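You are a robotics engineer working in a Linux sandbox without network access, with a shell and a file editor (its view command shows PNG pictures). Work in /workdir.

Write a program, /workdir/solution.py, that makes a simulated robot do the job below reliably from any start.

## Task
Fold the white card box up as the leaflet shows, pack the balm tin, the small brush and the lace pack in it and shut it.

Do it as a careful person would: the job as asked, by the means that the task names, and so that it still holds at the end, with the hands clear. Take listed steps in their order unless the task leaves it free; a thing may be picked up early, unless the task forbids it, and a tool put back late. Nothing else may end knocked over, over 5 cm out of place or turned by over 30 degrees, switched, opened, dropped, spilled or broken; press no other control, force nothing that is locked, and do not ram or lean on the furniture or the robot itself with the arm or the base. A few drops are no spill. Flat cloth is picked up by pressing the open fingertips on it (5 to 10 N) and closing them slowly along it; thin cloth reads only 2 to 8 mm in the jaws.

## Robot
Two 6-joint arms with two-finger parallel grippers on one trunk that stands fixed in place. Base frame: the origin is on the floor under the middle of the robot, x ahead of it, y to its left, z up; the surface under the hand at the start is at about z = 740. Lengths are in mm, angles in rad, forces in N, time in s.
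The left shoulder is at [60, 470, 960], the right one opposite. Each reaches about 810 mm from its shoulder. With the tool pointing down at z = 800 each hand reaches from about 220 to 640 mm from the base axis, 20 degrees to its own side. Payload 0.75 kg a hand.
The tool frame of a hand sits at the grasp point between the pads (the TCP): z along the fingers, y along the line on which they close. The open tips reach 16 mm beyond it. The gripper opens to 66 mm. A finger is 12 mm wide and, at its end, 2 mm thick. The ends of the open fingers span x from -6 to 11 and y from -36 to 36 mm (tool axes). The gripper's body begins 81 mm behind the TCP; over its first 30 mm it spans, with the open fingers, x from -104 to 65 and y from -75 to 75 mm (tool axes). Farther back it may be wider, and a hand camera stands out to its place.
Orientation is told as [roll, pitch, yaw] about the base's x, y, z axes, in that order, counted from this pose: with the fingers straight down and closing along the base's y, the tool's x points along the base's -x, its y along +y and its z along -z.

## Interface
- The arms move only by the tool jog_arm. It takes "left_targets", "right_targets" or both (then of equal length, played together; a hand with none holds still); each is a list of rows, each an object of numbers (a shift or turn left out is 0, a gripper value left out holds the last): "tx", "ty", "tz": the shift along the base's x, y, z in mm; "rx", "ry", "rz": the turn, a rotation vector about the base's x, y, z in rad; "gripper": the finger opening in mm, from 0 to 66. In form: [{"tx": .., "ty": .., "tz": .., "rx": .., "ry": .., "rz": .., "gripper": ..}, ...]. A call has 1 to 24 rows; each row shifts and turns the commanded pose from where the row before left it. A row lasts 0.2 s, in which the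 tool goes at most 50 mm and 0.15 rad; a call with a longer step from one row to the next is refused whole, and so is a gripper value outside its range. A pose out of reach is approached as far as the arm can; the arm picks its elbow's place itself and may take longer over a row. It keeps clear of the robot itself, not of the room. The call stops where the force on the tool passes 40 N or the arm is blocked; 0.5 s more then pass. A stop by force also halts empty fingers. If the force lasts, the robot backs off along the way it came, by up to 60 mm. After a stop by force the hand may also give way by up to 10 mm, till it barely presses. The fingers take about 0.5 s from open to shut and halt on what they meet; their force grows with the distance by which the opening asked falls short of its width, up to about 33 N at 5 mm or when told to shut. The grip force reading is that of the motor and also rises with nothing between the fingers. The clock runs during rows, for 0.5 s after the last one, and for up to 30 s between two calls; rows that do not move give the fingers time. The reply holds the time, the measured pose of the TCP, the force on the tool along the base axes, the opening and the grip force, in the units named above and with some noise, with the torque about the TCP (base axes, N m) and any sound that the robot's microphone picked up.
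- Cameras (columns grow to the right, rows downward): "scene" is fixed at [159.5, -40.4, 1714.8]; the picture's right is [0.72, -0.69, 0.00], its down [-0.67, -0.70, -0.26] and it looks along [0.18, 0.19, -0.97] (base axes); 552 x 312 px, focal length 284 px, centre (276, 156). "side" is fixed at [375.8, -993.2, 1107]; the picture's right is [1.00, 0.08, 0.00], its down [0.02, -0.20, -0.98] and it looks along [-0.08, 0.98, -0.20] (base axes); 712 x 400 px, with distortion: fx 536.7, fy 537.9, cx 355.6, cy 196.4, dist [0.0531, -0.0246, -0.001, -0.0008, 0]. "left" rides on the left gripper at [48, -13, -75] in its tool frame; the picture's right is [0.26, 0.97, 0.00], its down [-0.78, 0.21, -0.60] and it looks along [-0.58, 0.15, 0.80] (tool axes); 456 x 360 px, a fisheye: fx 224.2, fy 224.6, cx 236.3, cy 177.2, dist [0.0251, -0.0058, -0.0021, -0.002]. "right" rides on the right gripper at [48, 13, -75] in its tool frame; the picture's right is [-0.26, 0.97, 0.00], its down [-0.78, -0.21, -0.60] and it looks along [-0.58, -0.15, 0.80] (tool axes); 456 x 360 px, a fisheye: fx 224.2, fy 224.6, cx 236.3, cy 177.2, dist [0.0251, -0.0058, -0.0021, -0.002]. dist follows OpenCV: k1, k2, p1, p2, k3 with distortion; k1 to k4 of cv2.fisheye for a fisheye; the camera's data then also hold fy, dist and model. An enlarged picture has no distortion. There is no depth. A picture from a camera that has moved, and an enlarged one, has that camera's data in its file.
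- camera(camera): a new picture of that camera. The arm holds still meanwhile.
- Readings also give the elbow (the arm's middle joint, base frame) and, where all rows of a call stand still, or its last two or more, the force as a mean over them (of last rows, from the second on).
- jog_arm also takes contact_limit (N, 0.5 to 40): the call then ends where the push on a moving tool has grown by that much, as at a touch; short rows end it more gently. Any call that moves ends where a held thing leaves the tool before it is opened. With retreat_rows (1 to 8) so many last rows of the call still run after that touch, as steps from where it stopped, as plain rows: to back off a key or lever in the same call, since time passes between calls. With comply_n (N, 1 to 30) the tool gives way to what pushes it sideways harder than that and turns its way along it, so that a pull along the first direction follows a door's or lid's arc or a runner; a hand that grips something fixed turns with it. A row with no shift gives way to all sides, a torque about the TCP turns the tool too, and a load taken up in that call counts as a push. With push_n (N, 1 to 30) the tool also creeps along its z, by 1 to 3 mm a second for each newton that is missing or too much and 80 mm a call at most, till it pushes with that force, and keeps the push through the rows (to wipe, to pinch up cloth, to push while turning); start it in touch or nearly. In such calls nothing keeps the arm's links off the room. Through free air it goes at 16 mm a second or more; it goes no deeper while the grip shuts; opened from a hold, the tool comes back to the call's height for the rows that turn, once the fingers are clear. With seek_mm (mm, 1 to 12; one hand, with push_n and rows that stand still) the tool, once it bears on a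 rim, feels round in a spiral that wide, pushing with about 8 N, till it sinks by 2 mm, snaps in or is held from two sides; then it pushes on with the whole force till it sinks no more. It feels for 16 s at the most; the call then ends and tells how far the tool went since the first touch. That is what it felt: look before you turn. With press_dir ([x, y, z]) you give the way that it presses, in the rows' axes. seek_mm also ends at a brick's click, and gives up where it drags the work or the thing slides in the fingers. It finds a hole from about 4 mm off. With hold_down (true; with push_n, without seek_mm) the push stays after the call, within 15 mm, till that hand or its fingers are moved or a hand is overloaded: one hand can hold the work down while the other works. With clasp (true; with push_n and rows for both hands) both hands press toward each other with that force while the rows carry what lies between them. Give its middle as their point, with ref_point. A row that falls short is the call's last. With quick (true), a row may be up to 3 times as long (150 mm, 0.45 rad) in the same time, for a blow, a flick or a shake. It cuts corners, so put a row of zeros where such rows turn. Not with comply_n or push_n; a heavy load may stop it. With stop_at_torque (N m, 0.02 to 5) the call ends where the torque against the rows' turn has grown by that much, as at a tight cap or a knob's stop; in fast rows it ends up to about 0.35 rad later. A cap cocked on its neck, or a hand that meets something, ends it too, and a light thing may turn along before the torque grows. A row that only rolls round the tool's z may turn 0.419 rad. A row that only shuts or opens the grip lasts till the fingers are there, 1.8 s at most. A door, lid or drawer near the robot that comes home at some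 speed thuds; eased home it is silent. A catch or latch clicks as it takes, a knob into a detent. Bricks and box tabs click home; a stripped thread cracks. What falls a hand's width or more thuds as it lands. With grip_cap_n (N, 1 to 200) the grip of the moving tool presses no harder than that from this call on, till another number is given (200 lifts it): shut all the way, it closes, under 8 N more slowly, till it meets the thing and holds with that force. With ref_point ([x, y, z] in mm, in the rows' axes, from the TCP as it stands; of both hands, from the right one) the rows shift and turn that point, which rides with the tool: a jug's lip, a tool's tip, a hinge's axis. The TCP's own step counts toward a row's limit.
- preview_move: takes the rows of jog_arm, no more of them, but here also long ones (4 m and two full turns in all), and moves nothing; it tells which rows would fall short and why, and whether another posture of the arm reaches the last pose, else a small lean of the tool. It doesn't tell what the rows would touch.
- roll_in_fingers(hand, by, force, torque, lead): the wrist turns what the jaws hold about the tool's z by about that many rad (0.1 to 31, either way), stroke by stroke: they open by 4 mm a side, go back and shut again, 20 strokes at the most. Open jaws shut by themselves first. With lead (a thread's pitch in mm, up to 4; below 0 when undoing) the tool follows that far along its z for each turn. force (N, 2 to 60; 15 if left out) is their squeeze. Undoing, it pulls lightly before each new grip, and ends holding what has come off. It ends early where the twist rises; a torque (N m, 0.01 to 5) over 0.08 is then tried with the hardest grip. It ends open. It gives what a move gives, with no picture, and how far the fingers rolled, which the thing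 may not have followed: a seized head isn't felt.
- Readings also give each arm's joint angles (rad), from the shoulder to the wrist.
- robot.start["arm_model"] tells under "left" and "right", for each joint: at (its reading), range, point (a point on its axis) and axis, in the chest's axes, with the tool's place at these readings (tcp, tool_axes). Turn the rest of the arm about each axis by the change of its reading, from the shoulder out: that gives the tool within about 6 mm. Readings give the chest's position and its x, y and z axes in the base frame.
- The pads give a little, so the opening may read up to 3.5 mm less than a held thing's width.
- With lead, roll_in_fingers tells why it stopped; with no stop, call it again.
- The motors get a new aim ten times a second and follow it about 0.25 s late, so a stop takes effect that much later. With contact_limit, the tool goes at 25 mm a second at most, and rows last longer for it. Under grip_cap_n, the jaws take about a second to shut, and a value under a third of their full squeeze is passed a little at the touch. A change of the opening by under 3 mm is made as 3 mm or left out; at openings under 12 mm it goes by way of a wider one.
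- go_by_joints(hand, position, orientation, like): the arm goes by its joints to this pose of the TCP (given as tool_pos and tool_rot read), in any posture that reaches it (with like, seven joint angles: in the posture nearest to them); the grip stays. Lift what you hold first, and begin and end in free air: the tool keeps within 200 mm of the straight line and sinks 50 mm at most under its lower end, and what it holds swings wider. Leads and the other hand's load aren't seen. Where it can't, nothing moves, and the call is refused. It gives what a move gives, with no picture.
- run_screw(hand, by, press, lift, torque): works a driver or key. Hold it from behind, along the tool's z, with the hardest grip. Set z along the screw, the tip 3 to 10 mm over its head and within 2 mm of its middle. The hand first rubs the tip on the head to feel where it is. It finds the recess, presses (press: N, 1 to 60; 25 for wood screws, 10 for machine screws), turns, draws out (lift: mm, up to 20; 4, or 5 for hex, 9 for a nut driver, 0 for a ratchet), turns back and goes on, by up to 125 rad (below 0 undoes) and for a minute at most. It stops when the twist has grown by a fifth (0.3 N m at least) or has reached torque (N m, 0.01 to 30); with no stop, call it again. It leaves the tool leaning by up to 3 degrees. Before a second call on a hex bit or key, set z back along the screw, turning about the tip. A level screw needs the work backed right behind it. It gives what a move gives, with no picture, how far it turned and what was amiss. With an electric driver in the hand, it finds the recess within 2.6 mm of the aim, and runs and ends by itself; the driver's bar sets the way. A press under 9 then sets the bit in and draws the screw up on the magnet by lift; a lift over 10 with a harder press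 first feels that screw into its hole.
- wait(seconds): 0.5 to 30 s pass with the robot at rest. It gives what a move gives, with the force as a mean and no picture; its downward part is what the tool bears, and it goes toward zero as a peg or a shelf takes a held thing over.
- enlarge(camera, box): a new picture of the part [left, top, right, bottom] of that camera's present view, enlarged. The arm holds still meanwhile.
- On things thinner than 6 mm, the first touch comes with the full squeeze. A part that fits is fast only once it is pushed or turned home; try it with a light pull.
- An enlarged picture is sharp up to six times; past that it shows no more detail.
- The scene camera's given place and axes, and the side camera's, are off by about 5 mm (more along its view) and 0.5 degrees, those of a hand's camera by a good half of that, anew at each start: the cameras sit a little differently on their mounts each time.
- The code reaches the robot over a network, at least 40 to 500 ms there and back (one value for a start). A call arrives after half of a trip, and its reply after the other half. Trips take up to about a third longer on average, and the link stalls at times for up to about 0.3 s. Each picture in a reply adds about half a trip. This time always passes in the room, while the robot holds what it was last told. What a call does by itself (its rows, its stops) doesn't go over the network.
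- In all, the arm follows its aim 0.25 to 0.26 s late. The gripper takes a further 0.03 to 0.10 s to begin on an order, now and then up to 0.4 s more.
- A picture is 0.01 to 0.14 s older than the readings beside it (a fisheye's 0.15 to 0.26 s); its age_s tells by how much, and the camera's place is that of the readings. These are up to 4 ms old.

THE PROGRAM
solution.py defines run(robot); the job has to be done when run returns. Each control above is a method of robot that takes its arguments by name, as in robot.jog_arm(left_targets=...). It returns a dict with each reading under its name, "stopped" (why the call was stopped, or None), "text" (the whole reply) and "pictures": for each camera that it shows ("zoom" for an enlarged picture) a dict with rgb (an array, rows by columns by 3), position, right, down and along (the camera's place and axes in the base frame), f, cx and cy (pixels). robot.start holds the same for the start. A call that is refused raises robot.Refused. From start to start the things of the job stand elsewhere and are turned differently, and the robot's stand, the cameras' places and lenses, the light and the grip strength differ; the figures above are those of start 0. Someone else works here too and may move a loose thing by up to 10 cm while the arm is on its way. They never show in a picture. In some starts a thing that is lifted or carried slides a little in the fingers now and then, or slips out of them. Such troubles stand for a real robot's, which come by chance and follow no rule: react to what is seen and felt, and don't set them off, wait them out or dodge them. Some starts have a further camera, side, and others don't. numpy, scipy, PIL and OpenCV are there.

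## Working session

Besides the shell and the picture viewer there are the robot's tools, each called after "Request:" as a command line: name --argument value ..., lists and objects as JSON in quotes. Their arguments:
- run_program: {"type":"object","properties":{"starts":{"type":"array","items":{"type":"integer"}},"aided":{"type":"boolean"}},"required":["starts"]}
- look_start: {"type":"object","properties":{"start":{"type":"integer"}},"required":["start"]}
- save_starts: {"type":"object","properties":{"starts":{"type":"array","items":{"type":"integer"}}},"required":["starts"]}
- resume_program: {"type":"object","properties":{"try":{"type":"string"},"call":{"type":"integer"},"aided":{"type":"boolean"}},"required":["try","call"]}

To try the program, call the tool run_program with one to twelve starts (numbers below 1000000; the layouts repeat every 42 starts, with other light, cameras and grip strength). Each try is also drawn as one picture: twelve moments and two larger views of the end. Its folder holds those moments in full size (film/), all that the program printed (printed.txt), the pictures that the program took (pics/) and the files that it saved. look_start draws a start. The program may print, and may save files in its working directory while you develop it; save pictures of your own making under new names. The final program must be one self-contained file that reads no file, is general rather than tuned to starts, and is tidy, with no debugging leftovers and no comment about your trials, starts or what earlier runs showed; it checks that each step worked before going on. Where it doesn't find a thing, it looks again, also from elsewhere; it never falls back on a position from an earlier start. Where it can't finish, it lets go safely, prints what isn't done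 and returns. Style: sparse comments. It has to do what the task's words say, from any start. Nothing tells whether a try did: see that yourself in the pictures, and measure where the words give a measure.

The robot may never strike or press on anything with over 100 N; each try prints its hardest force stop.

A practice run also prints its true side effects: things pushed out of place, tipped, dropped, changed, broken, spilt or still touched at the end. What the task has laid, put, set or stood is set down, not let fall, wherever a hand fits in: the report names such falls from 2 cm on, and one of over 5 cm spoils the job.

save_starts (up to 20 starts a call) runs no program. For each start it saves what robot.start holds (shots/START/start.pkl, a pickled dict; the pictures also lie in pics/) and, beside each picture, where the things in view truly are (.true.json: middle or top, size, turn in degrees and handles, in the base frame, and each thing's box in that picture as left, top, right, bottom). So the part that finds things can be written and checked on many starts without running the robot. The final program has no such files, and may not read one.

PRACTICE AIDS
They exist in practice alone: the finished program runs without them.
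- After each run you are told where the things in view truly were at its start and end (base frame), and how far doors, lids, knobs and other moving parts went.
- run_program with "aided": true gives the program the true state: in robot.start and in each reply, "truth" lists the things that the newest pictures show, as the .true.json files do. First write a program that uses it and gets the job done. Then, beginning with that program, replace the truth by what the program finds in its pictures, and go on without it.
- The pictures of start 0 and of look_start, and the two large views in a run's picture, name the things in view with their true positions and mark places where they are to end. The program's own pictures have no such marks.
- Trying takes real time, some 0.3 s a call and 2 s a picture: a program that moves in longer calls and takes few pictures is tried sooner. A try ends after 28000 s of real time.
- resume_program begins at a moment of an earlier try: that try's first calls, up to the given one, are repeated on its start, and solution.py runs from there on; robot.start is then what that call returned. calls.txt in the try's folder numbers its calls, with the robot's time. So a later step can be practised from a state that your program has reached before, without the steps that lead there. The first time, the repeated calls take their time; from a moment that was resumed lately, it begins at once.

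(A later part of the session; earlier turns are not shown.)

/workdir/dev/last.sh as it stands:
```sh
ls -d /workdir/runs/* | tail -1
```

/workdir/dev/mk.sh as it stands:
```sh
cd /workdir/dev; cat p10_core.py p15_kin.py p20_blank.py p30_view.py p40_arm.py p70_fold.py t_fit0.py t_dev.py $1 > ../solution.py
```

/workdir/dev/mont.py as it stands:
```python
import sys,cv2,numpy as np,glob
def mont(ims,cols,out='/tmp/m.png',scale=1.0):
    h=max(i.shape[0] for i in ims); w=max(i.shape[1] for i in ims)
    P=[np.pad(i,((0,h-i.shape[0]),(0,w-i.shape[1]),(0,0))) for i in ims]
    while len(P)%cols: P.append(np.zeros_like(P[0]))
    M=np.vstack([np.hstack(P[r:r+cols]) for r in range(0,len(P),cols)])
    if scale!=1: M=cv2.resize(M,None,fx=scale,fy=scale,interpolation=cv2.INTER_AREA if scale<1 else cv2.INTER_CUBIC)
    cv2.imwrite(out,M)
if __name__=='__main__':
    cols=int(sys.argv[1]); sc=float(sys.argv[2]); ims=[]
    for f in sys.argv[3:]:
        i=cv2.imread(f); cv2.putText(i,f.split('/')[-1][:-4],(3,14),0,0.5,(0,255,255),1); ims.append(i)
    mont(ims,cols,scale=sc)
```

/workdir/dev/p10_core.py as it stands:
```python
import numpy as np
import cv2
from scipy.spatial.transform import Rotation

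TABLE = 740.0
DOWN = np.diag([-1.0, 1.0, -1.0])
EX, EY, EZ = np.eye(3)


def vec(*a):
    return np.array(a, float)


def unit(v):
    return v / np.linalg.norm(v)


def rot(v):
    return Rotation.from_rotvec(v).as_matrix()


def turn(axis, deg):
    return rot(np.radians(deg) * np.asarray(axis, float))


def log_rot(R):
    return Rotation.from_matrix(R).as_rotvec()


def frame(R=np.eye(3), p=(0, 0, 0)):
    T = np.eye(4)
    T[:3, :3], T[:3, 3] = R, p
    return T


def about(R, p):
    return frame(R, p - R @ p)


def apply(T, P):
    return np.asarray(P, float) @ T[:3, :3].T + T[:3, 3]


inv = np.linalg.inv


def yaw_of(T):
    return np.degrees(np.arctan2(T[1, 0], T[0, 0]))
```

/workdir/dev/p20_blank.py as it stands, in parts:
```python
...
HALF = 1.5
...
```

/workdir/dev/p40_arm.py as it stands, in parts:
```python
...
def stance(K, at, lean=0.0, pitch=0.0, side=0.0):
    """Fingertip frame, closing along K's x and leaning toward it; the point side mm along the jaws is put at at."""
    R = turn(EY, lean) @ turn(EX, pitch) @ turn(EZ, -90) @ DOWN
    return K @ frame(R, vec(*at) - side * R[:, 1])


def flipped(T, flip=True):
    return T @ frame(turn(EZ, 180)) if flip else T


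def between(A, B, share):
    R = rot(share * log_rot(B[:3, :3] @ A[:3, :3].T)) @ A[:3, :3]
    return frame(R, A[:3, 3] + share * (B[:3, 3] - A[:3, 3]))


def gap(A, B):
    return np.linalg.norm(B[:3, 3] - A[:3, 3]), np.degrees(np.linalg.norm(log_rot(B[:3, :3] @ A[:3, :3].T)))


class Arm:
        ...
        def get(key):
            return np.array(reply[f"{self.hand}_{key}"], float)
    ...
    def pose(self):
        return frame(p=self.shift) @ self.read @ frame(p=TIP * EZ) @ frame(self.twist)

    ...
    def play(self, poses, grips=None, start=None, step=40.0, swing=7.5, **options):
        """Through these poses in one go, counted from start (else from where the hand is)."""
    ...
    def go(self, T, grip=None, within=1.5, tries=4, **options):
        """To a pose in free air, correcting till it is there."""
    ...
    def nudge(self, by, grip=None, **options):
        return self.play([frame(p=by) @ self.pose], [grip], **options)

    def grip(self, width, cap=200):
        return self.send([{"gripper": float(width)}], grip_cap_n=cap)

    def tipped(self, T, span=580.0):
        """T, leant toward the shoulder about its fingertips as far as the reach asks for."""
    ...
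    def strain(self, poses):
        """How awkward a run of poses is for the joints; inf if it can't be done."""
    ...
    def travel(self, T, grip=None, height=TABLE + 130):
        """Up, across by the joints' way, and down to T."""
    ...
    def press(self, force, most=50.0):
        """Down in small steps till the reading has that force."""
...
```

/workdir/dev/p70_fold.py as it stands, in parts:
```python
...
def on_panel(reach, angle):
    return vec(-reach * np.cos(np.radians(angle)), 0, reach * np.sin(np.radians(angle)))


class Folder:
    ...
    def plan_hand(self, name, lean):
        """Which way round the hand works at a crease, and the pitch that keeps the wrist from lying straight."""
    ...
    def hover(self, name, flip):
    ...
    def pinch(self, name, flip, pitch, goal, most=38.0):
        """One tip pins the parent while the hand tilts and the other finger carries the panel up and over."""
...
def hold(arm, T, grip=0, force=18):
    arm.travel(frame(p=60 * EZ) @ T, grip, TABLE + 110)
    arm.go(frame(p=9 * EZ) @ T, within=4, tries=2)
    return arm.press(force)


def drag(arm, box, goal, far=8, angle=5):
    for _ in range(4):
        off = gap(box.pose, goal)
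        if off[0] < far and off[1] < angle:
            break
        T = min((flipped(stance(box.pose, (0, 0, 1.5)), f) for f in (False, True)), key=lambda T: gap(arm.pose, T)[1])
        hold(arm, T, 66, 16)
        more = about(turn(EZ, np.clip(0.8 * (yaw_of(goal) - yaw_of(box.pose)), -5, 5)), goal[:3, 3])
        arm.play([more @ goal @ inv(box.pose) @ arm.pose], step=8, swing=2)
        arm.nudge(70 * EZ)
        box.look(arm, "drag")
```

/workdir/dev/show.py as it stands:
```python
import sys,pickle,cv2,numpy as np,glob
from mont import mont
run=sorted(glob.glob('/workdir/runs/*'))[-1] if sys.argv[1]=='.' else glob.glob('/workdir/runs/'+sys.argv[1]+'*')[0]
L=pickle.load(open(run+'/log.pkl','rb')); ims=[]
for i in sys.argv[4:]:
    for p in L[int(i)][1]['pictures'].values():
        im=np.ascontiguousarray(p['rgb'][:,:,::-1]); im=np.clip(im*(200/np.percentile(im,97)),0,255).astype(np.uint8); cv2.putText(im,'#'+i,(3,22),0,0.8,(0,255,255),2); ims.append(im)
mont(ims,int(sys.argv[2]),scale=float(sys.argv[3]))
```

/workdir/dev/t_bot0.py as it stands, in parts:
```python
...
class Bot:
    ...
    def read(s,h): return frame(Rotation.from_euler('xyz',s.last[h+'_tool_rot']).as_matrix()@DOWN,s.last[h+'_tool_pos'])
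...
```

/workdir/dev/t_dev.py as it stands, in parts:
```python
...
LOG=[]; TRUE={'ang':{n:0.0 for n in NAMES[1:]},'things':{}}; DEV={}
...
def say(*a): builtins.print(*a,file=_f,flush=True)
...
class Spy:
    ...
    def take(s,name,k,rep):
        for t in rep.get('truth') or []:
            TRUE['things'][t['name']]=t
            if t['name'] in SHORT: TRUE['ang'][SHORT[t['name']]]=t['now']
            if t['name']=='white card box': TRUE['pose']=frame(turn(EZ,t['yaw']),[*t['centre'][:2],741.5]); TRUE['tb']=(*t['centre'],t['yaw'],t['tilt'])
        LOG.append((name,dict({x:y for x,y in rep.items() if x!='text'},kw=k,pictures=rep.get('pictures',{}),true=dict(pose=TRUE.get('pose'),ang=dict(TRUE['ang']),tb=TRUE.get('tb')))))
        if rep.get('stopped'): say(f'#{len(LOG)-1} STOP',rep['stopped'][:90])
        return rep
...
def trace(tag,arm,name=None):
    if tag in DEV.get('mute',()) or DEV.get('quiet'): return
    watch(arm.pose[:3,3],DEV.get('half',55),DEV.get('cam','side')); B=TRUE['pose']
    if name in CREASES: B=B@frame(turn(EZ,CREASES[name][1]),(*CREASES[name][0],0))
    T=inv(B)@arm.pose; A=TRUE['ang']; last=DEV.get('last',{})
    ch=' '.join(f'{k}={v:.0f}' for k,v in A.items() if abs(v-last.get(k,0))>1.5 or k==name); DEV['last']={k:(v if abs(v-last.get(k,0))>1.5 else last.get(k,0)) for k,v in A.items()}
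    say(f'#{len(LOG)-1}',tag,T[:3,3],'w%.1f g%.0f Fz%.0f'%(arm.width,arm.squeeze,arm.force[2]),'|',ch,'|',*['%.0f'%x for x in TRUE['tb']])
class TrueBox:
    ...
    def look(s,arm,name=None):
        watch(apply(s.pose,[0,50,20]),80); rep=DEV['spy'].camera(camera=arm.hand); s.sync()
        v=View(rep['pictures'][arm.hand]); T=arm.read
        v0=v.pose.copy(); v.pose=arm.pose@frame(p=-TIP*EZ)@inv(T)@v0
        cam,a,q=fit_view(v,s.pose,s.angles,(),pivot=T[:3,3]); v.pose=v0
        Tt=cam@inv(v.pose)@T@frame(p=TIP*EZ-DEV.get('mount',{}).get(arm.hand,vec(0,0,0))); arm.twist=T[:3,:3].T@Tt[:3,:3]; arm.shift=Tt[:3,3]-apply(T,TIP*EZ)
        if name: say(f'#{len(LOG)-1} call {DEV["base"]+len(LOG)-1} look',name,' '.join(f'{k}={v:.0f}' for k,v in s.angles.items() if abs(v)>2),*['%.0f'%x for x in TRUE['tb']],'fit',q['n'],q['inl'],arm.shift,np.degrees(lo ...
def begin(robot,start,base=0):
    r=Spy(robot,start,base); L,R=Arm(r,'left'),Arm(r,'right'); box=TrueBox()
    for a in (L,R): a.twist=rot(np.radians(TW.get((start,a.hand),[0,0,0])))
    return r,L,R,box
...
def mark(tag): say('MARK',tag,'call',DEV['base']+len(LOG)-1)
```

Request:
resume_program --try "026_start2" --call 535 --aided true

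```text
start 2: the program ran to its end; ended at 753 s after 148 calls; force stops 0; side effects: none; picture: runs/028_start2/film.png
truly, at the start (base frame, mm): white card box middle [346.0, 146.0, 741.0], turned -12.0 degrees; balm tin middle [515.0, -39.0, 750.0], turned 98.0 degrees; white card box inside top [346.0, 147.0, 743.0], turned -12.0 degrees; small brush middle [373.0, -131.0, 750.0], turned 59.0 degrees; lace pack middle [507.0, -147.0, 749.0], turned -116.0 degrees; white card box right side middle [459.0, 121.0, 741.0], turned to 0.0 degrees (shut 90.0, open 0.0); white card box back wall middle [367.0, 240.0, 741.0], turned to -0.0 degrees (shut 90.0, open 0.0); white card box right back ear middle [480.0, 214.0, 741.0], turned to 0.0 degrees (shut 90.0, open 0.0); white card box front wall middle [325.0, 52.0, 741.0], turned to -0.0 degrees (shut 90.0, open 0.0); white card box right front ear middle [438.0, 25.0, 741.0], turned to -0.0 degrees (shut 90.0, open 0.0); white card box wall top middle [319.0, 24.0, 741.0], turned to -0.0 degrees (shut 90.0, open 0.0); white card box left side middle [233.0, 171.0, 741.0], turned to 0.0 degrees (shut 90.0, open 0.0); white card box left back ear middle [253.0, 264.0, 741.0], turned to 0.0 degrees (shut 90.0, open 0.0); white card box lid middle [386.0, 329.0, 741.0], turned to -0.0 degrees (shut 90.0, open 0.0); white card box inner wall middle [313.0, -2.0, 741.0], turned to -0.0 degrees (shut 90.0, open 0.0); white card box right lid wing middle [490.0, 309.0, 741.0], turned to 0.0 degrees (shut 90.0, open 0.0)
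truly, at the end (base frame, mm): white card box middle [361.0, 174.0, 742.0], turned -2.0 degrees; balm tin middle [515.0, -39.0, 750.0], turned 98.0 degrees; white card box inside top [361.0, 176.0, 743.0], turned -2.0 degrees; small brush middle [373.0, -131.0, 750.0], turned 59.0 degrees; lace pack middle [507.0, -147.0, 749.0], turned -116.0 degrees; white card box inner wall middle [357.0, 23.0, 742.0], turned to 0.1 degrees (shut 90.0, open 0.0); white card box wall top middle [358.0, 50.0, 742.0], turned to -0.1 degrees (shut 90.0, open 0.0); white card box right back ear middle [434.0, 245.0, 771.0], turned to 81.1 degrees (shut 90.0, open 0.0); white card box left front ear middle [289.0, 101.0, 772.0], turned to 75.2 degrees (shut 90.0, open 0.0); white card box front wall middle [358.0, 78.0, 742.0], turned to -0.0 degrees (shut 90.0, open 0.0); white card box back wall middle [364.0, 271.0, 741.0], turned to 0.0 degrees (shut 90.0, open 0.0); white card box right side middle [458.0, 171.0, 766.0], turned to 77.0 degrees (shut 90.0, open 0.0); white card box left back ear middle [293.0, 250.0, 772.0], turned to 79.5 degrees (shut 90.0, open 0.0); white card box lid middle [367.0, 362.0, 742.0], turned to 0.0 degrees (shut 90.0, open 0.0); white card box right front ear middle [428.0, 99.0, 772.0], turned to 80.1 degrees (shut 90.0, open 0.0); white card box right lid wing middle [472.0, 361.0, 742.0], turned to 0.2 degrees (shut 90.0, open 0.0)
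truly, parts that move: white card box right side turns from 90 (shut) to 0 (open) degrees: 0 at the start, 0 to 90.8 on the way, 77 at the end; white card box back wall turns from 90 (shut) to 0 (open) degrees: -0 at the start, -0.7 to 0.9 on the way, 0 at the end; white card box right back ear turns from 90 (shut) to 0 (open) degrees: 0 at the start, -0.6 to 153.2 on the way, 81.1 at the end; white card box front wall turns from 90 (shut) to 0 (open) degrees: -0 at the start, -4.9 to 0.9 on the way, -0 at the end; white card box right front ear turns from 90 (shut) to 0 (open) degrees: -0 at the start, -0 to 152.2 on the way, 80.1 at the end; white card box wall top turns from 90 (shut) to 0 (open) degrees: -0 at the start, -0.3 to 1.8 on the way, -0.1 at the end; white card box left side turns from 90 (shut) to 0 (open) degrees: 0 at the start, 0 to 93.1 on the way, 76.6 at the end; white card box left back ear turns from 90 (shut) to 0 (open) degrees: 0 at the start, -1 to 149.5 on the way, 79.5 at the end
```

```bash
cd /workdir/dev; cut -c1-130 $(sh last.sh)/out.txt
```

```text
#3 call 538 look L sideR=77 sideL=74 373 173 741 -7 0 fit 122 121 [-1.3  4.1  2. ] [-0.1  0.3 -5. ]
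#12 call 547 look R sideR=77 sideL=74 373 173 741 -7 0 fit 157 151 [ 1.9  3.3 -6.1] [ 1.2 -0.6 -1.2]
#33 held [  61.6 -158.8   -1.7] w0.0 g22 Fz21 | sideR=77 sideL=74 | 378 180 742 -7 0
MARK held call 568
fearL [np.float64(0.8094951840873561), inf]
#46 gripped [ -94.7 -111.7   25.2] w1.8 g30 Fz1 | sideL=89 fearL=-2 | 378 181 742 -7 0
#48 rolled [ -65.2 -103.    28.2] w2.1 g30 Fz-1 | front=-2 fearL=36 | 376 182 744 -6 0
#50 rolled [-44.2 -76.2  25.6] w2.1 g29 Fz6 | front=0 fearL=74 | 366 182 742 -4 0
#52 rolled [-44.6 -46.3  25.1] w1.8 g29 Fz8 | fearL=109 | 347 179 742 2 0
#54 rolled [-61.5 -22.3  23.5] w2.3 g29 Fz8 | sideL=93 fearL=145 | 343 176 741 4 0
#59 call 594 look fearL sideR=76 sideL=75 fearL=75 347 178 742 3 0 fit 176 169 [-1.6 -1.9  1. ] [-0.1  0.2 -4.6]
bearL [inf, np.float64(0.8144611196332024)]
#68 gripped [-92.5 105.1  23.5] w1.8 g29 Fz5 | sideL=90 fearL=75 bearL=0 | 347 178 742 3 0
#70 rolled [-70.   97.2  23.4] w1.8 g29 Fz1 | front=-2 bearL=38 | 346 178 742 3 1
#72 rolled [-57.   75.2  23.7] w1.8 g29 Fz2 | bearL=79 | 347 178 742 3 0
#74 rolled [-61.   50.4  24.8] w1.8 g29 Fz2 | bearL=120 | 347 178 742 3 0
#76 rolled [-76.3  35.9  25. ] w3.0 g29 Fz-2 | sideL=87 bearL=150 | 348 179 742 2 0
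#81 call 616 look bearL sideR=76 sideL=77 fearL=75 bearL=80 347 178 742 3 0 fit 271 265 [-2.1 -2.4  1. ] [ 0.1 -0.1 -4.3]
#87 call 622 look R sideR=76 sideL=77 fearL=75 bearL=80 346 174 742 2 0 fit 206 202 [-2.6  3.7 -5.8] [ 1.2 -1.1 -0.6]
#102 held [ -58.8 -159.7   -1.6] w0.0 g22 Fz18 | front=-0 sideL=77 bearL=80 | 348 179 742 3 0
MARK held call 637
fearR [inf, np.float64(1.213063756090748)]
#112 gripped [  87.9 -111.7   22.7] w1.8 g29 Fz1 | sideR=91 fearR=2 | 347 181 742 3 0
#114 rolled [  63.5 -102.7   21.7] w1.8 g29 Fz6 | fearR=39 | 348 181 743 3 1
#116 rolled [ 48.4 -78.6  22.8] w2.1 g29 Fz4 | sideR=89 fearR=78 | 352 180 742 2 0
#118 rolled [ 52.6 -50.4  22.1] w1.8 g29 Fz-1 | fearR=117 | 357 178 742 0 0
#120 rolled [ 70.7 -31.3  27.3] w2.3 g29 Fz-2 | front=-5 inner=2 fearR=152 | 359 177 745 -1 1
#125 call 660 look fearR sideR=77 fearR=80 sideL=77 fearL=75 bearL=80 358 178 742 0 0 fit 171 167 [-3.4 -0.6  0.9] [ 0.3 -0.1 -4.5
bearR [np.float64(0.8784876871992195), inf]
#134 gripped [ 88.6 105.8  23.6] w1.8 g29 Fz6 | front=-2 inner=1 fearR=80 bearR=-0 | 359 178 742 -1 0
#136 rolled [65.5 97.9 23.5] w2.1 g29 Fz8 | bearR=38 | 359 178 742 -1 0
#138 rolled [51.5 75.3 23.5] w1.8 g29 Fz1 | sideR=91 bearR=80 | 359 178 742 -1 0
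#140 rolled [56.5 49.9 25.6] w1.8 g29 Fz1 | front=0 bearR=120 | 360 178 743 -1 1
#142 rolled [73.7 36.2 24.8] w2.5 g29 Fz5 | sideR=86 bearR=153 | 360 178 741 -1 0
#147 call 682 look bearR sideR=77 fearR=80 bearR=81 sideL=77 fearL=75 bearL=80 362 178 742 -2 0 fit 145 145 [-1.9 -0.7  1.3] [ 0.3
MARK ears call 683
```

```bash
cd /workdir/dev; cat > p72_front.py <<'E'
def on_front(front, over, along):
    """A point on the inner wall's outer face, in the front crease's frame."""
    return (on_panel(49, front) + on_panel(6.9, front + over / 2) + on_panel(along, front + over)
            + on_panel(HALF, front + over - 90))


class Front:
    def __init__(self, arm, helper, box):
        self.arm, self.helper, self.box = arm, helper, box
        self.flip = False

    def hand(self, at, lean, opening=0.0):
        K = self.box.pose @ frame(turn(EZ, 90), (0, -71.5, 0))
        return flipped(stance(K, at, lean, 0, opening / 2), self.flip)

    def pin_floor(self):
        hold(self.helper, flipped(stance(self.box.pose, (0, 25, HALF), 0, -28)), 0, 20)

    def lift(self):
        arm, hand = self.arm, self.hand
        arm.go(hand((-113, 0, 7), -15), 0, within=2.5)
        arm.press(7)
        trace("down", arm, "front")
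        low = (inv(hand((0, 0, 0), 0)) @ arm.pose)
        arm.play([hand((-92, 0, 0), -15)], start=hand((-113, 0, 0), -15), step=6)
        trace("pushed", arm, "front")
        arm.play([hand(on_front(a, 0.4 * a, 36) + on_panel(HALF, a + 90), -15) for a in range(5, 41, 5)], start=hand((-92, 0, 0), -15))
        trace("lifted", arm, "front")
        arm.nudge(-40 * self.box.pose[:3, 1], step=10)

    def roll(self):
        arm, hand, A = self.arm, self.hand, self.box.angles
        first, bent = A["front"], A["top"] + A["inner"]

        def raising(a):
            over = bent + (55 - bent) * (a - first) / (90 - first)
            return on_front(a, over, 47.6) + on_panel(-15, max(90, a + over)) - 3 * EX
        arm.go(hand(raising(first) - 12 * EX, -25), 0, within=2.5)
        trace("under", arm, "front")
        for a, b in zip(*[np.linspace(first, 90, 6)[k:] for k in (0, 1)]):
            arm.play([hand(raising(x), -25) for x in np.linspace(a, b, 4)[1:]])
            trace("raised", arm, "front")
        opening = 0.0
        for over in (55, 70, 85, 100, 115, 130, 145, 160, 175):
            at, lean = on_front(91, over, 33), np.interp(over, (55, 95, 150), (-28, -28, 0))
            goal = (at[0] + 2.5) / np.cos(np.radians(lean))
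            steps = np.linspace(opening, goal, int(abs(goal - opening) / 6) + 2)[1:]
            A = arm.pose
            B = hand(at, lean, goal)
            arm.play([between(A, B, (k + 1) / len(steps)) for k in range(len(steps))], list(steps), grip_cap_n=30)
            opening = goal
            trace("over %d" % over, arm, "front")
            if over == 115:
                self.helper.nudge(30 * EZ)
                self.helper.nudge(40 * EZ + 80 * self.box.pose[:3, 1])
        arm.grip(0)
        trace("squeezed", arm, "front")
        arm.grip(40)
        arm.nudge(70 * EZ)


E
sed -i 's/p70_fold.py t_fit0/p70_fold.py p72_front.py t_fit0/' mk.sh
python3 - <<'E'
s=open('t_dev.py').read()
s=s.replace("        if rep.get('stopped'):","        if rep.get('text') and any(w in rep['text'] for w in ('click','sound','thud')): say(f'#{len(LOG)-1} TEXT',[l for l in rep['text'].split('\\n') if any(w in l for w in ('click','sound','thud'))])\n        if rep.get('stopped'):")
open('t_dev.py','w').write(s)
E
cat > e23.py <<'E'
def run(robot):
    r,L,R,box=begin(robot,2,683)
    box.look(L,'L'); R.travel(R.tipped(stance(box.pose,(0,-260,100))))
    drag(L,box,frame(turn(EZ,-3),(345,105,741.5)),12,8)
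    F=Front(R,L,box); F.pin_floor()
    say([R.strain([flipped(F.hand((-110,0,0),-15),f),flipped(F.hand((38,0,55),-28,45),f),flipped(F.hand((8,0,16),0,10),f)]) for f in (0,1)])
    R.travel(F.hand((-113,0,60),-15),0); box.look(R,'R'); mark('pinned')
    F.lift(); R.go(F.hand((-125,0,60),-15),0,4); box.look(R,'R'); mark('lifted')
    if box.angles['front']>8:
        F.roll(); box.look(R,'R'); mark('rolled')
E
sh mk.sh e23.py
```

```text
(no output)
```

Request:
resume_program --try "028_start2" --call 683 --aided true

```text
start 2: the program ran to its end; ended at 857 s after 101 calls; force stops 1, the hardest at 40 N; side effects: kit box is still touched; picture: runs/029_start2/film.png
truly, at the start (base frame, mm): white card box middle [346.0, 146.0, 741.0], turned -12.0 degrees; balm tin middle [515.0, -39.0, 750.0], turned 98.0 degrees; white card box inside top [346.0, 147.0, 743.0], turned -12.0 degrees; small brush middle [373.0, -131.0, 750.0], turned 59.0 degrees; lace pack middle [507.0, -147.0, 749.0], turned -116.0 degrees; white card box right side middle [459.0, 121.0, 741.0], turned to 0.0 degrees (shut 90.0, open 0.0); white card box back wall middle [367.0, 240.0, 741.0], turned to -0.0 degrees (shut 90.0, open 0.0); white card box right back ear middle [480.0, 214.0, 741.0], turned to 0.0 degrees (shut 90.0, open 0.0); white card box front wall middle [325.0, 52.0, 741.0], turned to -0.0 degrees (shut 90.0, open 0.0); white card box right front ear middle [438.0, 25.0, 741.0], turned to -0.0 degrees (shut 90.0, open 0.0); white card box wall top middle [319.0, 24.0, 741.0], turned to -0.0 degrees (shut 90.0, open 0.0); white card box left side middle [233.0, 171.0, 741.0], turned to 0.0 degrees (shut 90.0, open 0.0); white card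 box left back ear middle [253.0, 264.0, 741.0], turned to 0.0 degrees (shut 90.0, open 0.0); white card box lid middle [386.0, 329.0, 741.0], turned to -0.0 degrees (shut 90.0, open 0.0); white card box inner wall middle [313.0, -2.0, 741.0], turned to -0.0 degrees (shut 90.0, open 0.0); white card box right lid wing middle [490.0, 309.0, 741.0], turned to 0.0 degrees (shut 90.0, open 0.0)
truly, at the end (base frame, mm): white card box middle [362.0, 117.0, 741.0], turned -4.0 degrees; balm tin middle [515.0, -39.0, 750.0], turned 98.0 degrees; white card box inside top [362.0, 118.0, 743.0], turned -4.0 degrees; small brush middle [373.0, -131.0, 750.0], turned 59.0 degrees; lace pack middle [507.0, -147.0, 749.0], turned -116.0 degrees; white card box back wall middle [368.0, 213.0, 742.0], turned to 0.1 degrees (shut 90.0, open 0.0); white card box left back ear middle [296.0, 195.0, 772.0], turned to 79.0 degrees (shut 90.0, open 0.0); white card box right back ear middle [437.0, 184.0, 772.0], turned to 80.5 degrees (shut 90.0, open 0.0); white card box inner wall middle [352.0, -35.0, 743.0], turned to 0.3 degrees (shut 90.0, open 0.0); white card box left side middle [265.0, 123.0, 765.0], turned to 76.2 degrees (shut 90.0, open 0.0); white card box right side middle [459.0, 110.0, 766.0], turned to 76.7 degrees (shut 90.0, open 0.0); white card box wall top middle [353.0, -7.0, 742.0], turned to 0.3 degrees (shut 90.0, open 0.0); white card box left front ear middle [287.0, 46.0, 772.0], turned to 74.6 degrees (shut 90.0, open 0.0); white card box right front ear middle [426.0, 38.0, 772.0], turned to 79.3 degrees (shut 90.0, open 0.0); white card box front wall middle [355.0, 21.0, 742.0], turned to 0.8 degrees (shut 90.0, open 0.0); white card box lid middle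 [375.0, 303.0, 742.0], turned to -0.1 degrees (shut 90.0, open 0.0)
truly, parts that move: white card box right side turns from 90 (shut) to 0 (open) degrees: 0 at the start, 0 to 90.8 on the way, 76.7 at the end; white card box back wall turns from 90 (shut) to 0 (open) degrees: -0 at the start, -0.7 to 0.9 on the way, 0.1 at the end; white card box right back ear turns from 90 (shut) to 0 (open) degrees: 0 at the start, -0.6 to 153.2 on the way, 80.5 at the end; white card box front wall turns from 90 (shut) to 0 (open) degrees: -0 at the start, -4.9 to 0.9 on the way, 0.8 at the end; white card box right front ear turns from 90 (shut) to 0 (open) degrees: -0 at the start, -0 to 152.2 on the way, 79.3 at the end; white card box wall top turns from 90 (shut) to 0 (open) degrees: -0 at the start, -0.3 to 1.8 on the way, 0.3 at the end; white card box left side turns from 90 (shut) to 0 (open) degrees: 0 at the start, 0 to 93.1 on the way, 76.2 at the end; white card box left back ear turns from 90 (shut) to 0 (open) degrees: 0 at the start, -1 to 149.5 on the way, 79 at the end
```

```bash
cd /workdir/dev; cut -c1-150 $(sh last.sh)/out.txt
```

```text
#3 call 686 look L sideR=77 fearR=80 bearR=81 fearL=75 bearL=80 361 174 742 -2 0 fit 151 148 [-2.  -0.7  1. ] [ 0.4 -0.  -3.8]
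#19 call 702 look drag sideR=77 fearR=80 bearR=81 sideL=76 fearL=75 bearL=79 358 118 741 -3 0 fit 226 206 [ 0.5 -3.   1.7] [ 0.2  0.5 -4.2]
#32 call 715 look drag sideR=77 fearR=80 bearR=81 sideL=76 fearL=75 bearL=79 358 117 741 -3 0 fit 209 199 [ 1.3 -3.2  1.7] [ 0.2  0.5 -4.2]
#48 call 731 look drag sideR=77 fearR=80 bearR=81 sideL=76 fearL=75 bearL=79 356 116 741 -3 0 fit 206 197 [ 0.6 -2.9  1.3] [ 0.2  0.5 -4.4]
#62 call 745 look drag sideR=77 fearR=80 bearR=81 sideL=76 fearL=75 bearL=79 355 115 741 -3 0 fit 213 198 [ 1.2 -2.7  1.7] [ 0.2  0.5 -4.5]
[np.float64(3.001652611949233), np.float64(3.246369703633869)]
#79 call 762 look R sideR=77 fearR=80 bearR=81 sideL=76 fearL=75 bearL=79 358 111 741 -3 0 fit 118 113 [ 1.1  2.2 -5.5] [ 1.1 -1.5 -0.8]
MARK pinned call 762
#93 down [-114.     0.8   -4.4] w0.0 g22 Fz8 | front=0 sideR=77 fearR=80 bearR=81 sideL=76 fearL=75 bearL=79 | 359 110 741 -3 0
#94 STOP stopped in row 4 (right hand): the force on the tool passed its limit at 40 N (the reading
#95 pushed [-112.6   -1.8   -4.2] w0.0 g0 Fz0 | front=1 | 362 117 741 -4 0
#97 lifted [-91.3   0.3  50.8] w0.0 g0 Fz-4 | front=1 | 362 117 741 -4 0
#101 call 784 look R sideR=77 fearR=79 bearR=80 sideL=76 fearL=75 bearL=79 362 117 741 -4 0 fit 129 123 [ 1.1  2.1 -5. ] [ 1.3 -1.6 -0.5]
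MARK lifted call 784
```

```bash
cd /workdir/dev; python3 - <<'E'
s=open('p70_fold.py').read()
s=s.replace('''        arm.play([more @ goal @ inv(box.pose) @ arm.pose], step=8, swing=2)
''','''        arm.slide(more @ goal @ inv(box.pose) @ arm.pose, 15)
''').replace("np.clip(0.8 * (yaw_of(goal) - yaw_of(box.pose)), -5, 5)","np.clip(0.5 * (yaw_of(goal) - yaw_of(box.pose)), -3, 3)")
open('p70_fold.py','w').write(s)
s=open('p40_arm.py').read()
s=s.rstrip()+'''

    def slide(self, T, force):
        """Along the table to T, keeping up the press."""
        for _ in range(int(gap(self.pose, T)[0] / 25 + gap(self.pose, T)[1] / 8) + 4):
            far, angle = gap(self.pose, T)
            if far < 3 and angle < 1.5:
                break
            B = between(self.pose, T, 1 / max(1, far / 25, angle / 8))
            B[2, 3] = self.pose[2, 3] + np.clip((self.force[2] - force) / 4, -2, 3)
            if not self.play([B], step=9, swing=3):
                return False
        return True


'''
open('p40_arm.py','w').write(s)
E
cat > e23.py <<'E'
def run(robot):
    r,L,R,box=begin(robot,2,683)
    box.look(L,'L'); R.travel(R.tipped(stance(box.pose,(0,-300,100))))
    F=Folder(L,box); DEV['mute']=['pressed','tilted']
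    flip,pitch=F.plan_hand('inner',36); say(flip,pitch)
    for k in range(5):
        F.hover('inner',flip)
        if F.angle('inner')>17: break
        F.pinch('inner',flip,pitch,90)
    drag(L,box,frame(turn(EZ,-3),(345,105,741.5)),12,8)
    F=Front(R,L,box); F.pin_floor()
    R.travel(F.hand((-113,0,60),-15),0); box.look(R,'R'); mark('pinned')
    F.roll(); box.look(R,'R'); mark('rolled')
E
sh mk.sh e23.py
```

```text
(no output)
```

Request:
resume_program --try "028_start2" --call 683 --aided true

```text
start 2: the program ran to its end; ended at 896 s after 134 calls; force stops 0; side effects: none; picture: runs/030_start2/film.png
truly, at the start (base frame, mm): white card box middle [346.0, 146.0, 741.0], turned -12.0 degrees; balm tin middle [515.0, -39.0, 750.0], turned 98.0 degrees; white card box inside top [346.0, 147.0, 743.0], turned -12.0 degrees; small brush middle [373.0, -131.0, 750.0], turned 59.0 degrees; lace pack middle [507.0, -147.0, 749.0], turned -116.0 degrees; white card box right side middle [459.0, 121.0, 741.0], turned to 0.0 degrees (shut 90.0, open 0.0); white card box back wall middle [367.0, 240.0, 741.0], turned to -0.0 degrees (shut 90.0, open 0.0); white card box right back ear middle [480.0, 214.0, 741.0], turned to 0.0 degrees (shut 90.0, open 0.0); white card box front wall middle [325.0, 52.0, 741.0], turned to -0.0 degrees (shut 90.0, open 0.0); white card box right front ear middle [438.0, 25.0, 741.0], turned to -0.0 degrees (shut 90.0, open 0.0); white card box wall top middle [319.0, 24.0, 741.0], turned to -0.0 degrees (shut 90.0, open 0.0); white card box left side middle [233.0, 171.0, 741.0], turned to 0.0 degrees (shut 90.0, open 0.0); white card box left back ear middle [253.0, 264.0, 741.0], turned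 to 0.0 degrees (shut 90.0, open 0.0); white card box lid middle [386.0, 329.0, 741.0], turned to -0.0 degrees (shut 90.0, open 0.0); white card box inner wall middle [313.0, -2.0, 741.0], turned to -0.0 degrees (shut 90.0, open 0.0); white card box right lid wing middle [490.0, 309.0, 741.0], turned to 0.0 degrees (shut 90.0, open 0.0)
truly, at the end (base frame, mm): white card box middle [348.0, 101.0, 741.0], turned -4.0 degrees; balm tin middle [515.0, -39.0, 750.0], turned 98.0 degrees; white card box inside top [348.0, 103.0, 743.0], turned -4.0 degrees; small brush middle [373.0, -131.0, 750.0], turned 59.0 degrees; lace pack middle [507.0, -147.0, 749.0], turned -116.0 degrees; white card box back wall middle [354.0, 198.0, 742.0], turned to 0.0 degrees (shut 90.0, open 0.0); white card box left front ear middle [273.0, 30.0, 772.0], turned to 74.5 degrees (shut 90.0, open 0.0); white card box front wall middle [341.0, 5.0, 741.0], turned to -0.0 degrees (shut 90.0, open 0.0); white card box left back ear middle [282.0, 180.0, 772.0], turned to 78.9 degrees (shut 90.0, open 0.0); white card box right front ear middle [412.0, 23.0, 772.0], turned to 79.2 degrees (shut 90.0, open 0.0); white card box right back ear middle [423.0, 169.0, 772.0], turned to 80.4 degrees (shut 90.0, open 0.0); white card box wall top middle [339.0, -22.0, 742.0], turned to 0.4 degrees (shut 90.0, open 0.0); white card box lid middle [360.0, 288.0, 742.0], turned to -0.0 degrees (shut 90.0, open 0.0); white card box inner wall middle [338.0, -49.0, 749.0], turned to 17.9 degrees (shut 90.0, open 0.0); white card box left side middle [251.0, 108.0, 765.0], turned to 76.2 degrees (shut 90.0, open 0.0); white card box right side middle [445.0, 95.0, 765.0], turned to 76.6 degrees (shut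 90.0, open 0.0)
truly, parts that move: white card box right side turns from 90 (shut) to 0 (open) degrees: 0 at the start, 0 to 77 on the way, 76.6 at the end; white card box back wall turns from 90 (shut) to 0 (open) degrees: -0 at the start, -0 to 0.1 on the way, 0 at the end; white card box right back ear turns from 90 (shut) to 0 (open) degrees: 0 at the start, 0 to 81.1 on the way, 80.4 at the end; white card box front wall turns from 90 (shut) to 0 (open) degrees: -0 at the start, -0.2 to -0 on the way, -0 at the end; white card box right front ear turns from 90 (shut) to 0 (open) degrees: -0 at the start, -0 to 80.1 on the way, 79.2 at the end; white card box wall top turns from 90 (shut) to 0 (open) degrees: -0 at the start, -0.3 to 11.5 on the way, 0.4 at the end; white card box left side turns from 90 (shut) to 0 (open) degrees: 0 at the start, 0 to 76.6 on the way, 76.2 at the end; white card box left back ear turns from 90 (shut) to 0 (open) degrees: 0 at the start, 0 to 79.5 on the way, 78.9 at the end
```

```bash
cd /workdir/dev; cut -c1-150 $(sh last.sh)/out.txt
```

```text
#3 call 686 look L sideR=77 fearR=80 bearR=81 fearL=75 bearL=80 361 174 742 -2 0 fit 151 148 [-2.1 -0.7  0.9] [ 0.4 -0.  -3.8]
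False 0
#11 call 694 look inner sideR=77 fearR=80 bearR=81 sideL=77 fearL=75 bearL=80 361 174 742 -2 0 fit 162 159 [-4.6 -1.8  1.5] [ 0.3 -0.3 -3.9]
#23 peak [-22.6  -0.1  19.3] w44.2 g8 Fz12 | top=9 inner=33 sideR=77 fearR=80 bearR=81 sideL=76 fearL=75 bearL=80 | 364 170 742 -2 0
#29 call 712 look inner inner=12 sideR=77 fearR=80 bearR=81 sideL=76 fearL=75 bearL=80 360 179 742 -1 0 fit 139 134 [-3.4 -0.8  1.6] [ 0.4 -0.2 -4.2]
#52 peak [-17.   -3.2  19.8] w48.3 g8 Fz16 | inner=42 | 362 175 742 -1 0
#58 call 741 look inner inner=18 sideR=77 fearR=80 bearR=81 sideL=76 fearL=75 bearL=80 360 187 742 -1 0 fit 148 145 [-4.4 -1.5  1.9] [ 0.4 -0.1 -3.8]
#76 call 759 look drag inner=18 sideR=77 fearR=79 bearR=80 sideL=76 fearL=74 bearL=79 344 105 741 -4 0 fit 167 156 [-0.6  1.3  1.8] [ 0.2  0.2 -3.8]
#95 call 778 look R inner=18 sideR=77 fearR=79 bearR=80 sideL=76 fearL=74 bearL=79 347 101 741 -4 0 fit 109 105 [ 0.2  2.  -5.2] [ 1.1 -1.6 -0.5]
MARK pinned call 778
#98 under [-116.1    2.8   -1.6] w0.0 g22 Fz2 | front=-0 top=0 inner=18 | 348 101 741 -4 0
#100 raised [-101.     4.7   20.3] w0.0 g22 Fz-5 | front=-0 | 348 101 741 -4 0
#102 raised [-62.7  -0.1  64.1] w0.0 g22 Fz-3 | front=-0 | 348 100 741 -4 0
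#104 raised [-29.7  -0.   89.7] w0.0 g22 Fz0 | front=-0 | 348 100 741 -4 0
#106 raised [-1.  -1.2 81.4] w0.0 g22 Fz1 | front=-0 | 348 100 741 -4 0
#108 raised [26.8  1.9 74.2] w0.0 g22 Fz2 | front=-0 | 348 100 741 -4 0
#110 over 55 [14.9  3.3 53.5] w38.0 g0 Fz-3 | front=-0 | 348 100 741 -4 0
#112 over 70 [17.   2.1 55.9] w43.0 g0 Fz-4 | front=-0 | 348 100 741 -4 0
#114 over 85 [20.7 -0.8 58. ] w46.0 g0 Fz1 | front=-0 | 348 100 741 -4 0
#116 over 100 [17.1 -0.2 40.8] w46.0 g0 Fz2 | front=-0 | 348 100 741 -4 0
#118 over 115 [19.1  3.  33.5] w42.1 g0 Fz2 | front=-0 | 349 100 741 -4 0
#122 over 130 [16.   1.3 28.9] w36.1 g0 Fz1 | front=-0 | 348 101 741 -4 0
#124 over 145 [12.8  0.8 24.1] w29.2 g0 Fz1 | front=-0 | 348 101 741 -4 0
#126 over 160 [ 8.2 -0.8 19.5] w22.3 g0 Fz1 | front=-0 | 348 101 741 -4 0
#128 over 175 [ 3.8  1.2 11.3] w14.5 g0 Fz-0 | front=-0 | 348 101 741 -4 0
#130 squeezed [ 3.6  1.3 11. ] w0.0 g20 Fz-0 | front=-0 | 348 101 741 -4 0
#134 call 817 look R inner=18 sideR=77 fearR=79 bearR=80 sideL=76 fearL=74 bearL=79 348 101 741 -4 0 fit 148 140 [ 4.1  0.9 -4.1] [ 0.9 -2.   0.9]
MARK rolled call 817
```

```bash
cd /workdir/dev; python3 - <<'E'
s=open('p72_front.py').read()
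i=s.index('    def lift('); j=s.index('    def roll(')
s=s[:i]+s[j:]
s=s.replace("on_panel(-15, max(90, a + over)) - 3 * EX","on_panel(-13, max(90, a + over)) + 6 * np.cos(np.radians(a)) * EX")
s=s.replace("arm.go(hand(raising(first) - 12 * EX, -25), 0, within=2.5)\n","arm.go(hand(raising(first) - 18 * EX + 8 * EZ, -25), 0, within=3)\n        arm.go(hand(raising(first) - 10 * EX + 2 * EZ, -25), within=2, tries=2)\n        arm.play([hand(raising(first) + 3 * EZ, -25)], step=5)\n")
open('p72_front.py','w').write(s)
E
cat > e24.py <<'E'
def run(robot):
    r,L,R,box=begin(robot,2,778)
    F=Front(R,L,box); box.look(R,'R')
    F.roll(); box.look(R,'R'); mark('rolled')
E
sh mk.sh e24.py
```

```text
(no output)
```

Request:
resume_program --try "030_start2" --call 778 --aided true

```text
start 2: the program ran to its end; ended at 902 s after 45 calls; force stops 3, the hardest at 44 N; side effects: kit box roll is still touched; kit box inner is still touched; picture: runs/031_start2/film.png
truly, at the start (base frame, mm): white card box middle [346.0, 146.0, 741.0], turned -12.0 degrees; balm tin middle [515.0, -39.0, 750.0], turned 98.0 degrees; white card box inside top [346.0, 147.0, 743.0], turned -12.0 degrees; small brush middle [373.0, -131.0, 750.0], turned 59.0 degrees; lace pack middle [507.0, -147.0, 749.0], turned -116.0 degrees; white card box right side middle [459.0, 121.0, 741.0], turned to 0.0 degrees (shut 90.0, open 0.0); white card box back wall middle [367.0, 240.0, 741.0], turned to -0.0 degrees (shut 90.0, open 0.0); white card box right back ear middle [480.0, 214.0, 741.0], turned to 0.0 degrees (shut 90.0, open 0.0); white card box front wall middle [325.0, 52.0, 741.0], turned to -0.0 degrees (shut 90.0, open 0.0); white card box right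 front ear middle [438.0, 25.0, 741.0], turned to -0.0 degrees (shut 90.0, open 0.0); white card box wall top middle [319.0, 24.0, 741.0], turned to -0.0 degrees (shut 90.0, open 0.0); white card box left side middle [233.0, 171.0, 741.0], turned to 0.0 degrees (shut 90.0, open 0.0); white card box left back ear middle [253.0, 264.0, 741.0], turned to 0.0 degrees (shut 90.0, open 0.0); white card box lid middle [386.0, 329.0, 741.0], turned to -0.0 degrees (shut 90.0, open 0.0); white card box inner wall middle [313.0, -2.0, 741.0], turned to -0.0 degrees (shut 90.0, open 0.0); white card box right lid wing middle [490.0, 309.0, 741.0], turned to 0.0 degrees (shut 90.0, open 0.0)
truly, at the end (base frame, mm): white card box middle [351.0, 102.0, 781.0], turned -5.0 degrees; balm tin middle [515.0, -39.0, 750.0], turned 98.0 degrees; white card box inside top [351.0, 104.0, 783.0], turned -5.0 degrees; small brush middle [373.0, -131.0, 750.0], turned 59.0 degrees; lace pack middle [507.0, -147.0, 749.0], turned -116.0 degrees; white card box inner wall middle [347.0, 52.0, 861.0], turned to 65.7 degrees (shut 90.0, open 0.0); white card box wall top middle [345.0, 30.0, 849.0], turned to 4.2 degrees (shut 90.0, open 0.0); white card box front wall middle [345.0, 31.0, 821.0], turned to 75.7 degrees (shut 90.0, open 0.0); white card box back wall middle [358.0, 196.0, 763.0], turned to 3.2 degrees (shut 90.0, open 0.0); white card box left front ear middle [272.0, 45.0, 829.0], turned to 83.4 degrees (shut 90.0, open 0.0); white card box right back ear middle [432.0, 174.0, 798.0], turned to 80.4 degrees (shut 90.0, open 0.0); white card box left back ear middle [281.0, 186.0, 798.0], turned to 78.9 degrees (shut 90.0, open 0.0); white card box right front ear middle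 [419.0, 33.0, 829.0], turned to 83.6 degrees (shut 90.0, open 0.0); white card box lid middle [365.0, 286.0, 752.0], turned to 3.0 degrees (shut 90.0, open 0.0); white card box left side middle [251.0, 114.0, 804.0], turned to 67.9 degrees (shut 90.0, open 0.0); white card box right side middle [451.0, 99.0, 804.0], turned to 68.7 degrees (shut 90.0, open 0.0)
truly, parts that move: white card box right side turns from 90 (shut) to 0 (open) degrees: 0 at the start, 0 to 77 on the way, 68.7 at the end; white card box back wall turns from 90 (shut) to 0 (open) degrees: -0 at the start, -0.1 to 3.2 on the way, 3.2 at the end; white card box right back ear turns from 90 (shut) to 0 (open) degrees: 0 at the start, 0 to 81.1 on the way, 80.4 at the end; white card box front wall turns from 90 (shut) to 0 (open) degrees: -0 at the start, -0.2 to 102.4 on the way, 75.7 at the end; white card box right front ear turns from 90 (shut) to 0 (open) degrees: -0 at the start, -0 to 143.7 on the way, 83.6 at the end; white card box wall top turns from 90 (shut) to 0 (open) degrees: -0 at the start, -0.6 to 12.5 on the way, 4.2 at the end; white card box left side turns from 90 (shut) to 0 (open) degrees: 0 at the start, 0 to 76.6 on the way, 67.9 at the end; white card box left back ear turns from 90 (shut) to 0 (open) degrees: 0 at the start, 0 to 79.5 on the way, 78.9 at the end
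  return _methods._mean(a, axis=axis, dtype=dtype,
  ret = ret.dtype.type(ret / rcount)
```

```bash
cd /workdir/dev; cut -c1-150 $(sh last.sh)/out.txt
```

```text
#3 call 781 look R inner=18 sideR=77 fearR=79 bearR=80 sideL=76 fearL=74 bearL=79 347 101 741 -4 0 fit 108 105 [ 0.   1.9 -5.4] [ 1.1 -1.6 -0.5]
#9 under [-103.7    0.1    0.6] w0.0 g22 Fz5 | front=0 inner=15 sideR=77 fearR=79 bearR=80 sideL=76 fearL=74 bearL=79 | 348 101 741 -4 0
#11 raised [-87.6   1.8  27.2] w0.0 g23 Fz0 | front=-0 top=10 inner=43 | 352 103 741 -3 0
#13 raised [-58.5   3.   63.4] w0.0 g22 Fz-5 | front=27 top=12 | 352 103 741 -3 0
#15 raised [-24.    3.7  89.4] w0.0 g23 Fz-3 | front=65 top=4 inner=24 fearR=82 sideL=73 fearL=80 | 350 101 742 -4 0
#17 raised [ 7.   4.6 88.9] w0.0 g22 Fz1 | front=80 top=6 inner=31 sideR=74 fearR=86 fearL=86 | 350 101 741 -4 0
#19 raised [31.8  4.3 79.8] w0.0 g22 Fz3 | front=92 top=10 inner=39 fearR=97 fearL=97 | 350 101 741 -4 0
#21 over 55 [21.7  5.6 66.8] w37.3 g0 Fz6 | front=89 top=12 inner=51 fearR=92 fearL=94 | 350 101 741 -4 0
#23 over 70 [18.1  4.8 63.5] w42.6 g0 Fz11 | front=91 top=1 inner=25 fearL=92 | 350 101 741 -4 0
#25 over 85 [23.6  4.7 64.4] w45.3 g0 Fz22 | front=96 fearR=113 fearL=111 | 350 101 741 -4 0
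#26 STOP stopped in row 1 (right hand): the force on the tool passed its limit at 40 N (the reading
#27 over 100 [29.2  4.4 56. ] w47.4 g3 Fz3 | front=102 inner=27 sideR=70 fearR=143 sideL=68 fearL=138 | 350 101 741 -4 0
#29 over 115 [26.9  6.8 53.9] w45.3 g19 Fz14 | front=98 inner=39 fearR=119 fearL=115 | 351 101 741 -4 0
#33 over 130 [27.6  7.2 50.6] w44.9 g28 Fz26 | front=98 top=-0 inner=48 sideR=67 fearR=117 sideL=66 | 351 101 741 -4 0
#34 STOP stopped in row 2 (right hand): the force on the tool passed its limit at 40 N (the reading
#35 over 145 [26.1  8.  47.8] w44.2 g25 Fz5 | front=97 inner=56 fearR=109 fearL=110 | 351 101 741 -4 0
#37 over 160 [20.7  8.  46.6] w43.7 g24 Fz17 | front=90 top=2 inner=64 fearR=102 sideL=68 fearL=102 | 351 102 741 -4 0
#38 STOP stopped in row 2 (right hand): the force on the tool passed its limit at 44 N (the reading
#39 over 175 [20.5  8.  46.1] w43.7 g24 Fz2 | front=90 inner=66 sideR=69 | 351 102 742 -4 0
#41 squeezed [19.5  7.9 46.3] w43.7 g24 Fz0 | front=89 fearR=100 fearL=101 | 351 103 742 -4 0
#45 call 823 look R front=76 top=4 inner=66 back=3 lid=3 sideR=69 fearR=84 bearR=80 sideL=68 fearL=83 bearL=79 351 102 781 -5 12 fit 0 0 [ 0.   1.9 -5
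MARK rolled call 823
```

```bash
cd /workdir/dev; python3 show.py . 3 0.62 15 19 21 23 27 35
```

```text
(no output)
```

View /tmp/m.png

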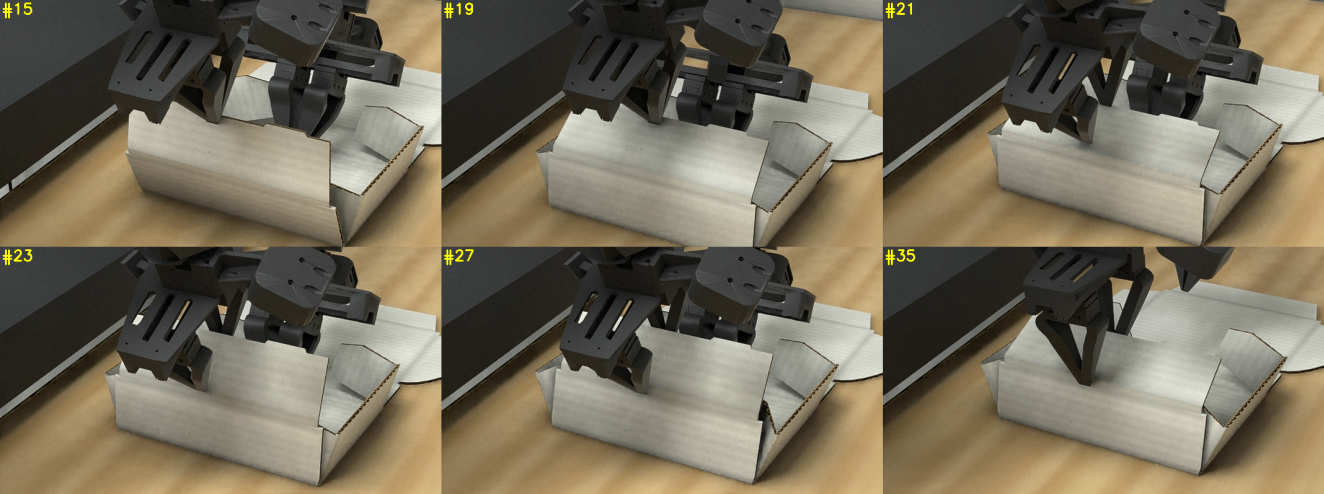

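```bash
cd /workdir/dev; python3 - <<'E'
s=open('p72_front.py').read()
j=s.index('    def roll(')
s=s[:j]+'''    def follow(self, steps):
        """Steps of (place of the inner tip, lean, opening)."""
        self.arm.play([self.hand(*step) for step in steps], [step[2] for step in steps], grip_cap_n=30)

    def roll(self):
        arm, hand, A = self.arm, self.hand, self.box.angles
        first, bent = A["front"], A["top"] + A["inner"]
        depth = min(21.0, on_front(first, bent, 47.6)[2] - 3)

        def raising(a):
            over = bent + (max(bent, 50) - bent) * (a - first) / (88 - first)
            at = on_front(a, over, 47.6) + on_panel(-depth, max(90, a + over)) + 6 * np.cos(np.radians(a)) * EX
            return at, -22, np.interp(a, (first + 10, 88), (0, 58)) if depth > 18 else 0
        at = raising(first)[0]
        arm.go(hand(at - 22 * EX + 8 * EZ, -22), 0, within=3)
        arm.go(hand(at - 11 * EX + 2 * EZ, -22), within=2, tries=2)
        arm.play([hand(at + 3 * EZ, -22)], step=5)
        trace("under", arm, "front")
        last = 88 if depth > 18 else 55
        for a, b in zip(*[np.linspace(first, last, 6)[k:] for k in (0, 1)]):
            self.follow([raising(x) for x in np.linspace(a, b, 4)[1:]])
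            trace("raised", arm, "front")
        if depth <= 18:
            arm.play([hand(raising(x)[0] - 10 * EX, -22) for x in (40, 25)] + [hand((-125, 0, 70), -15)])
            return
        for over in range(65, 180, 12):
            steps = []
            for x in (over - 6, over):
                at, lean = on_front(88, x, 47.6 - depth + np.interp(x, (90, 150), (0, 6))), np.interp(x, (90, 150), (-22, 0))
                steps.append((at, lean, np.interp(x, (100, 130), (58, (at[0] + 3) / np.cos(np.radians(lean))))))
            self.follow(steps)
            trace("over %d" % over, arm, "front")
            if over == 137:
                self.helper.nudge(30 * EZ)
                self.helper.nudge(40 * EZ + 80 * self.box.pose[:3, 1])
        arm.grip(0)
        trace("squeezed", arm, "front")
        arm.grip(66)
        trace("let go", arm, "front")
        arm.nudge(70 * EZ)


'''
open('p72_front.py','w').write(s)
E
cat > e24.py <<'E'
def run(robot):
    r,L,R,box=begin(robot,2,778)
    F=Front(R,L,box); box.look(R,'R')
    F.roll(); box.look(R,'R'); mark('raised')
    F.roll(); box.look(R,'R'); mark('rolled')
E
sh mk.sh e24.py
```

```text
(no output)
```

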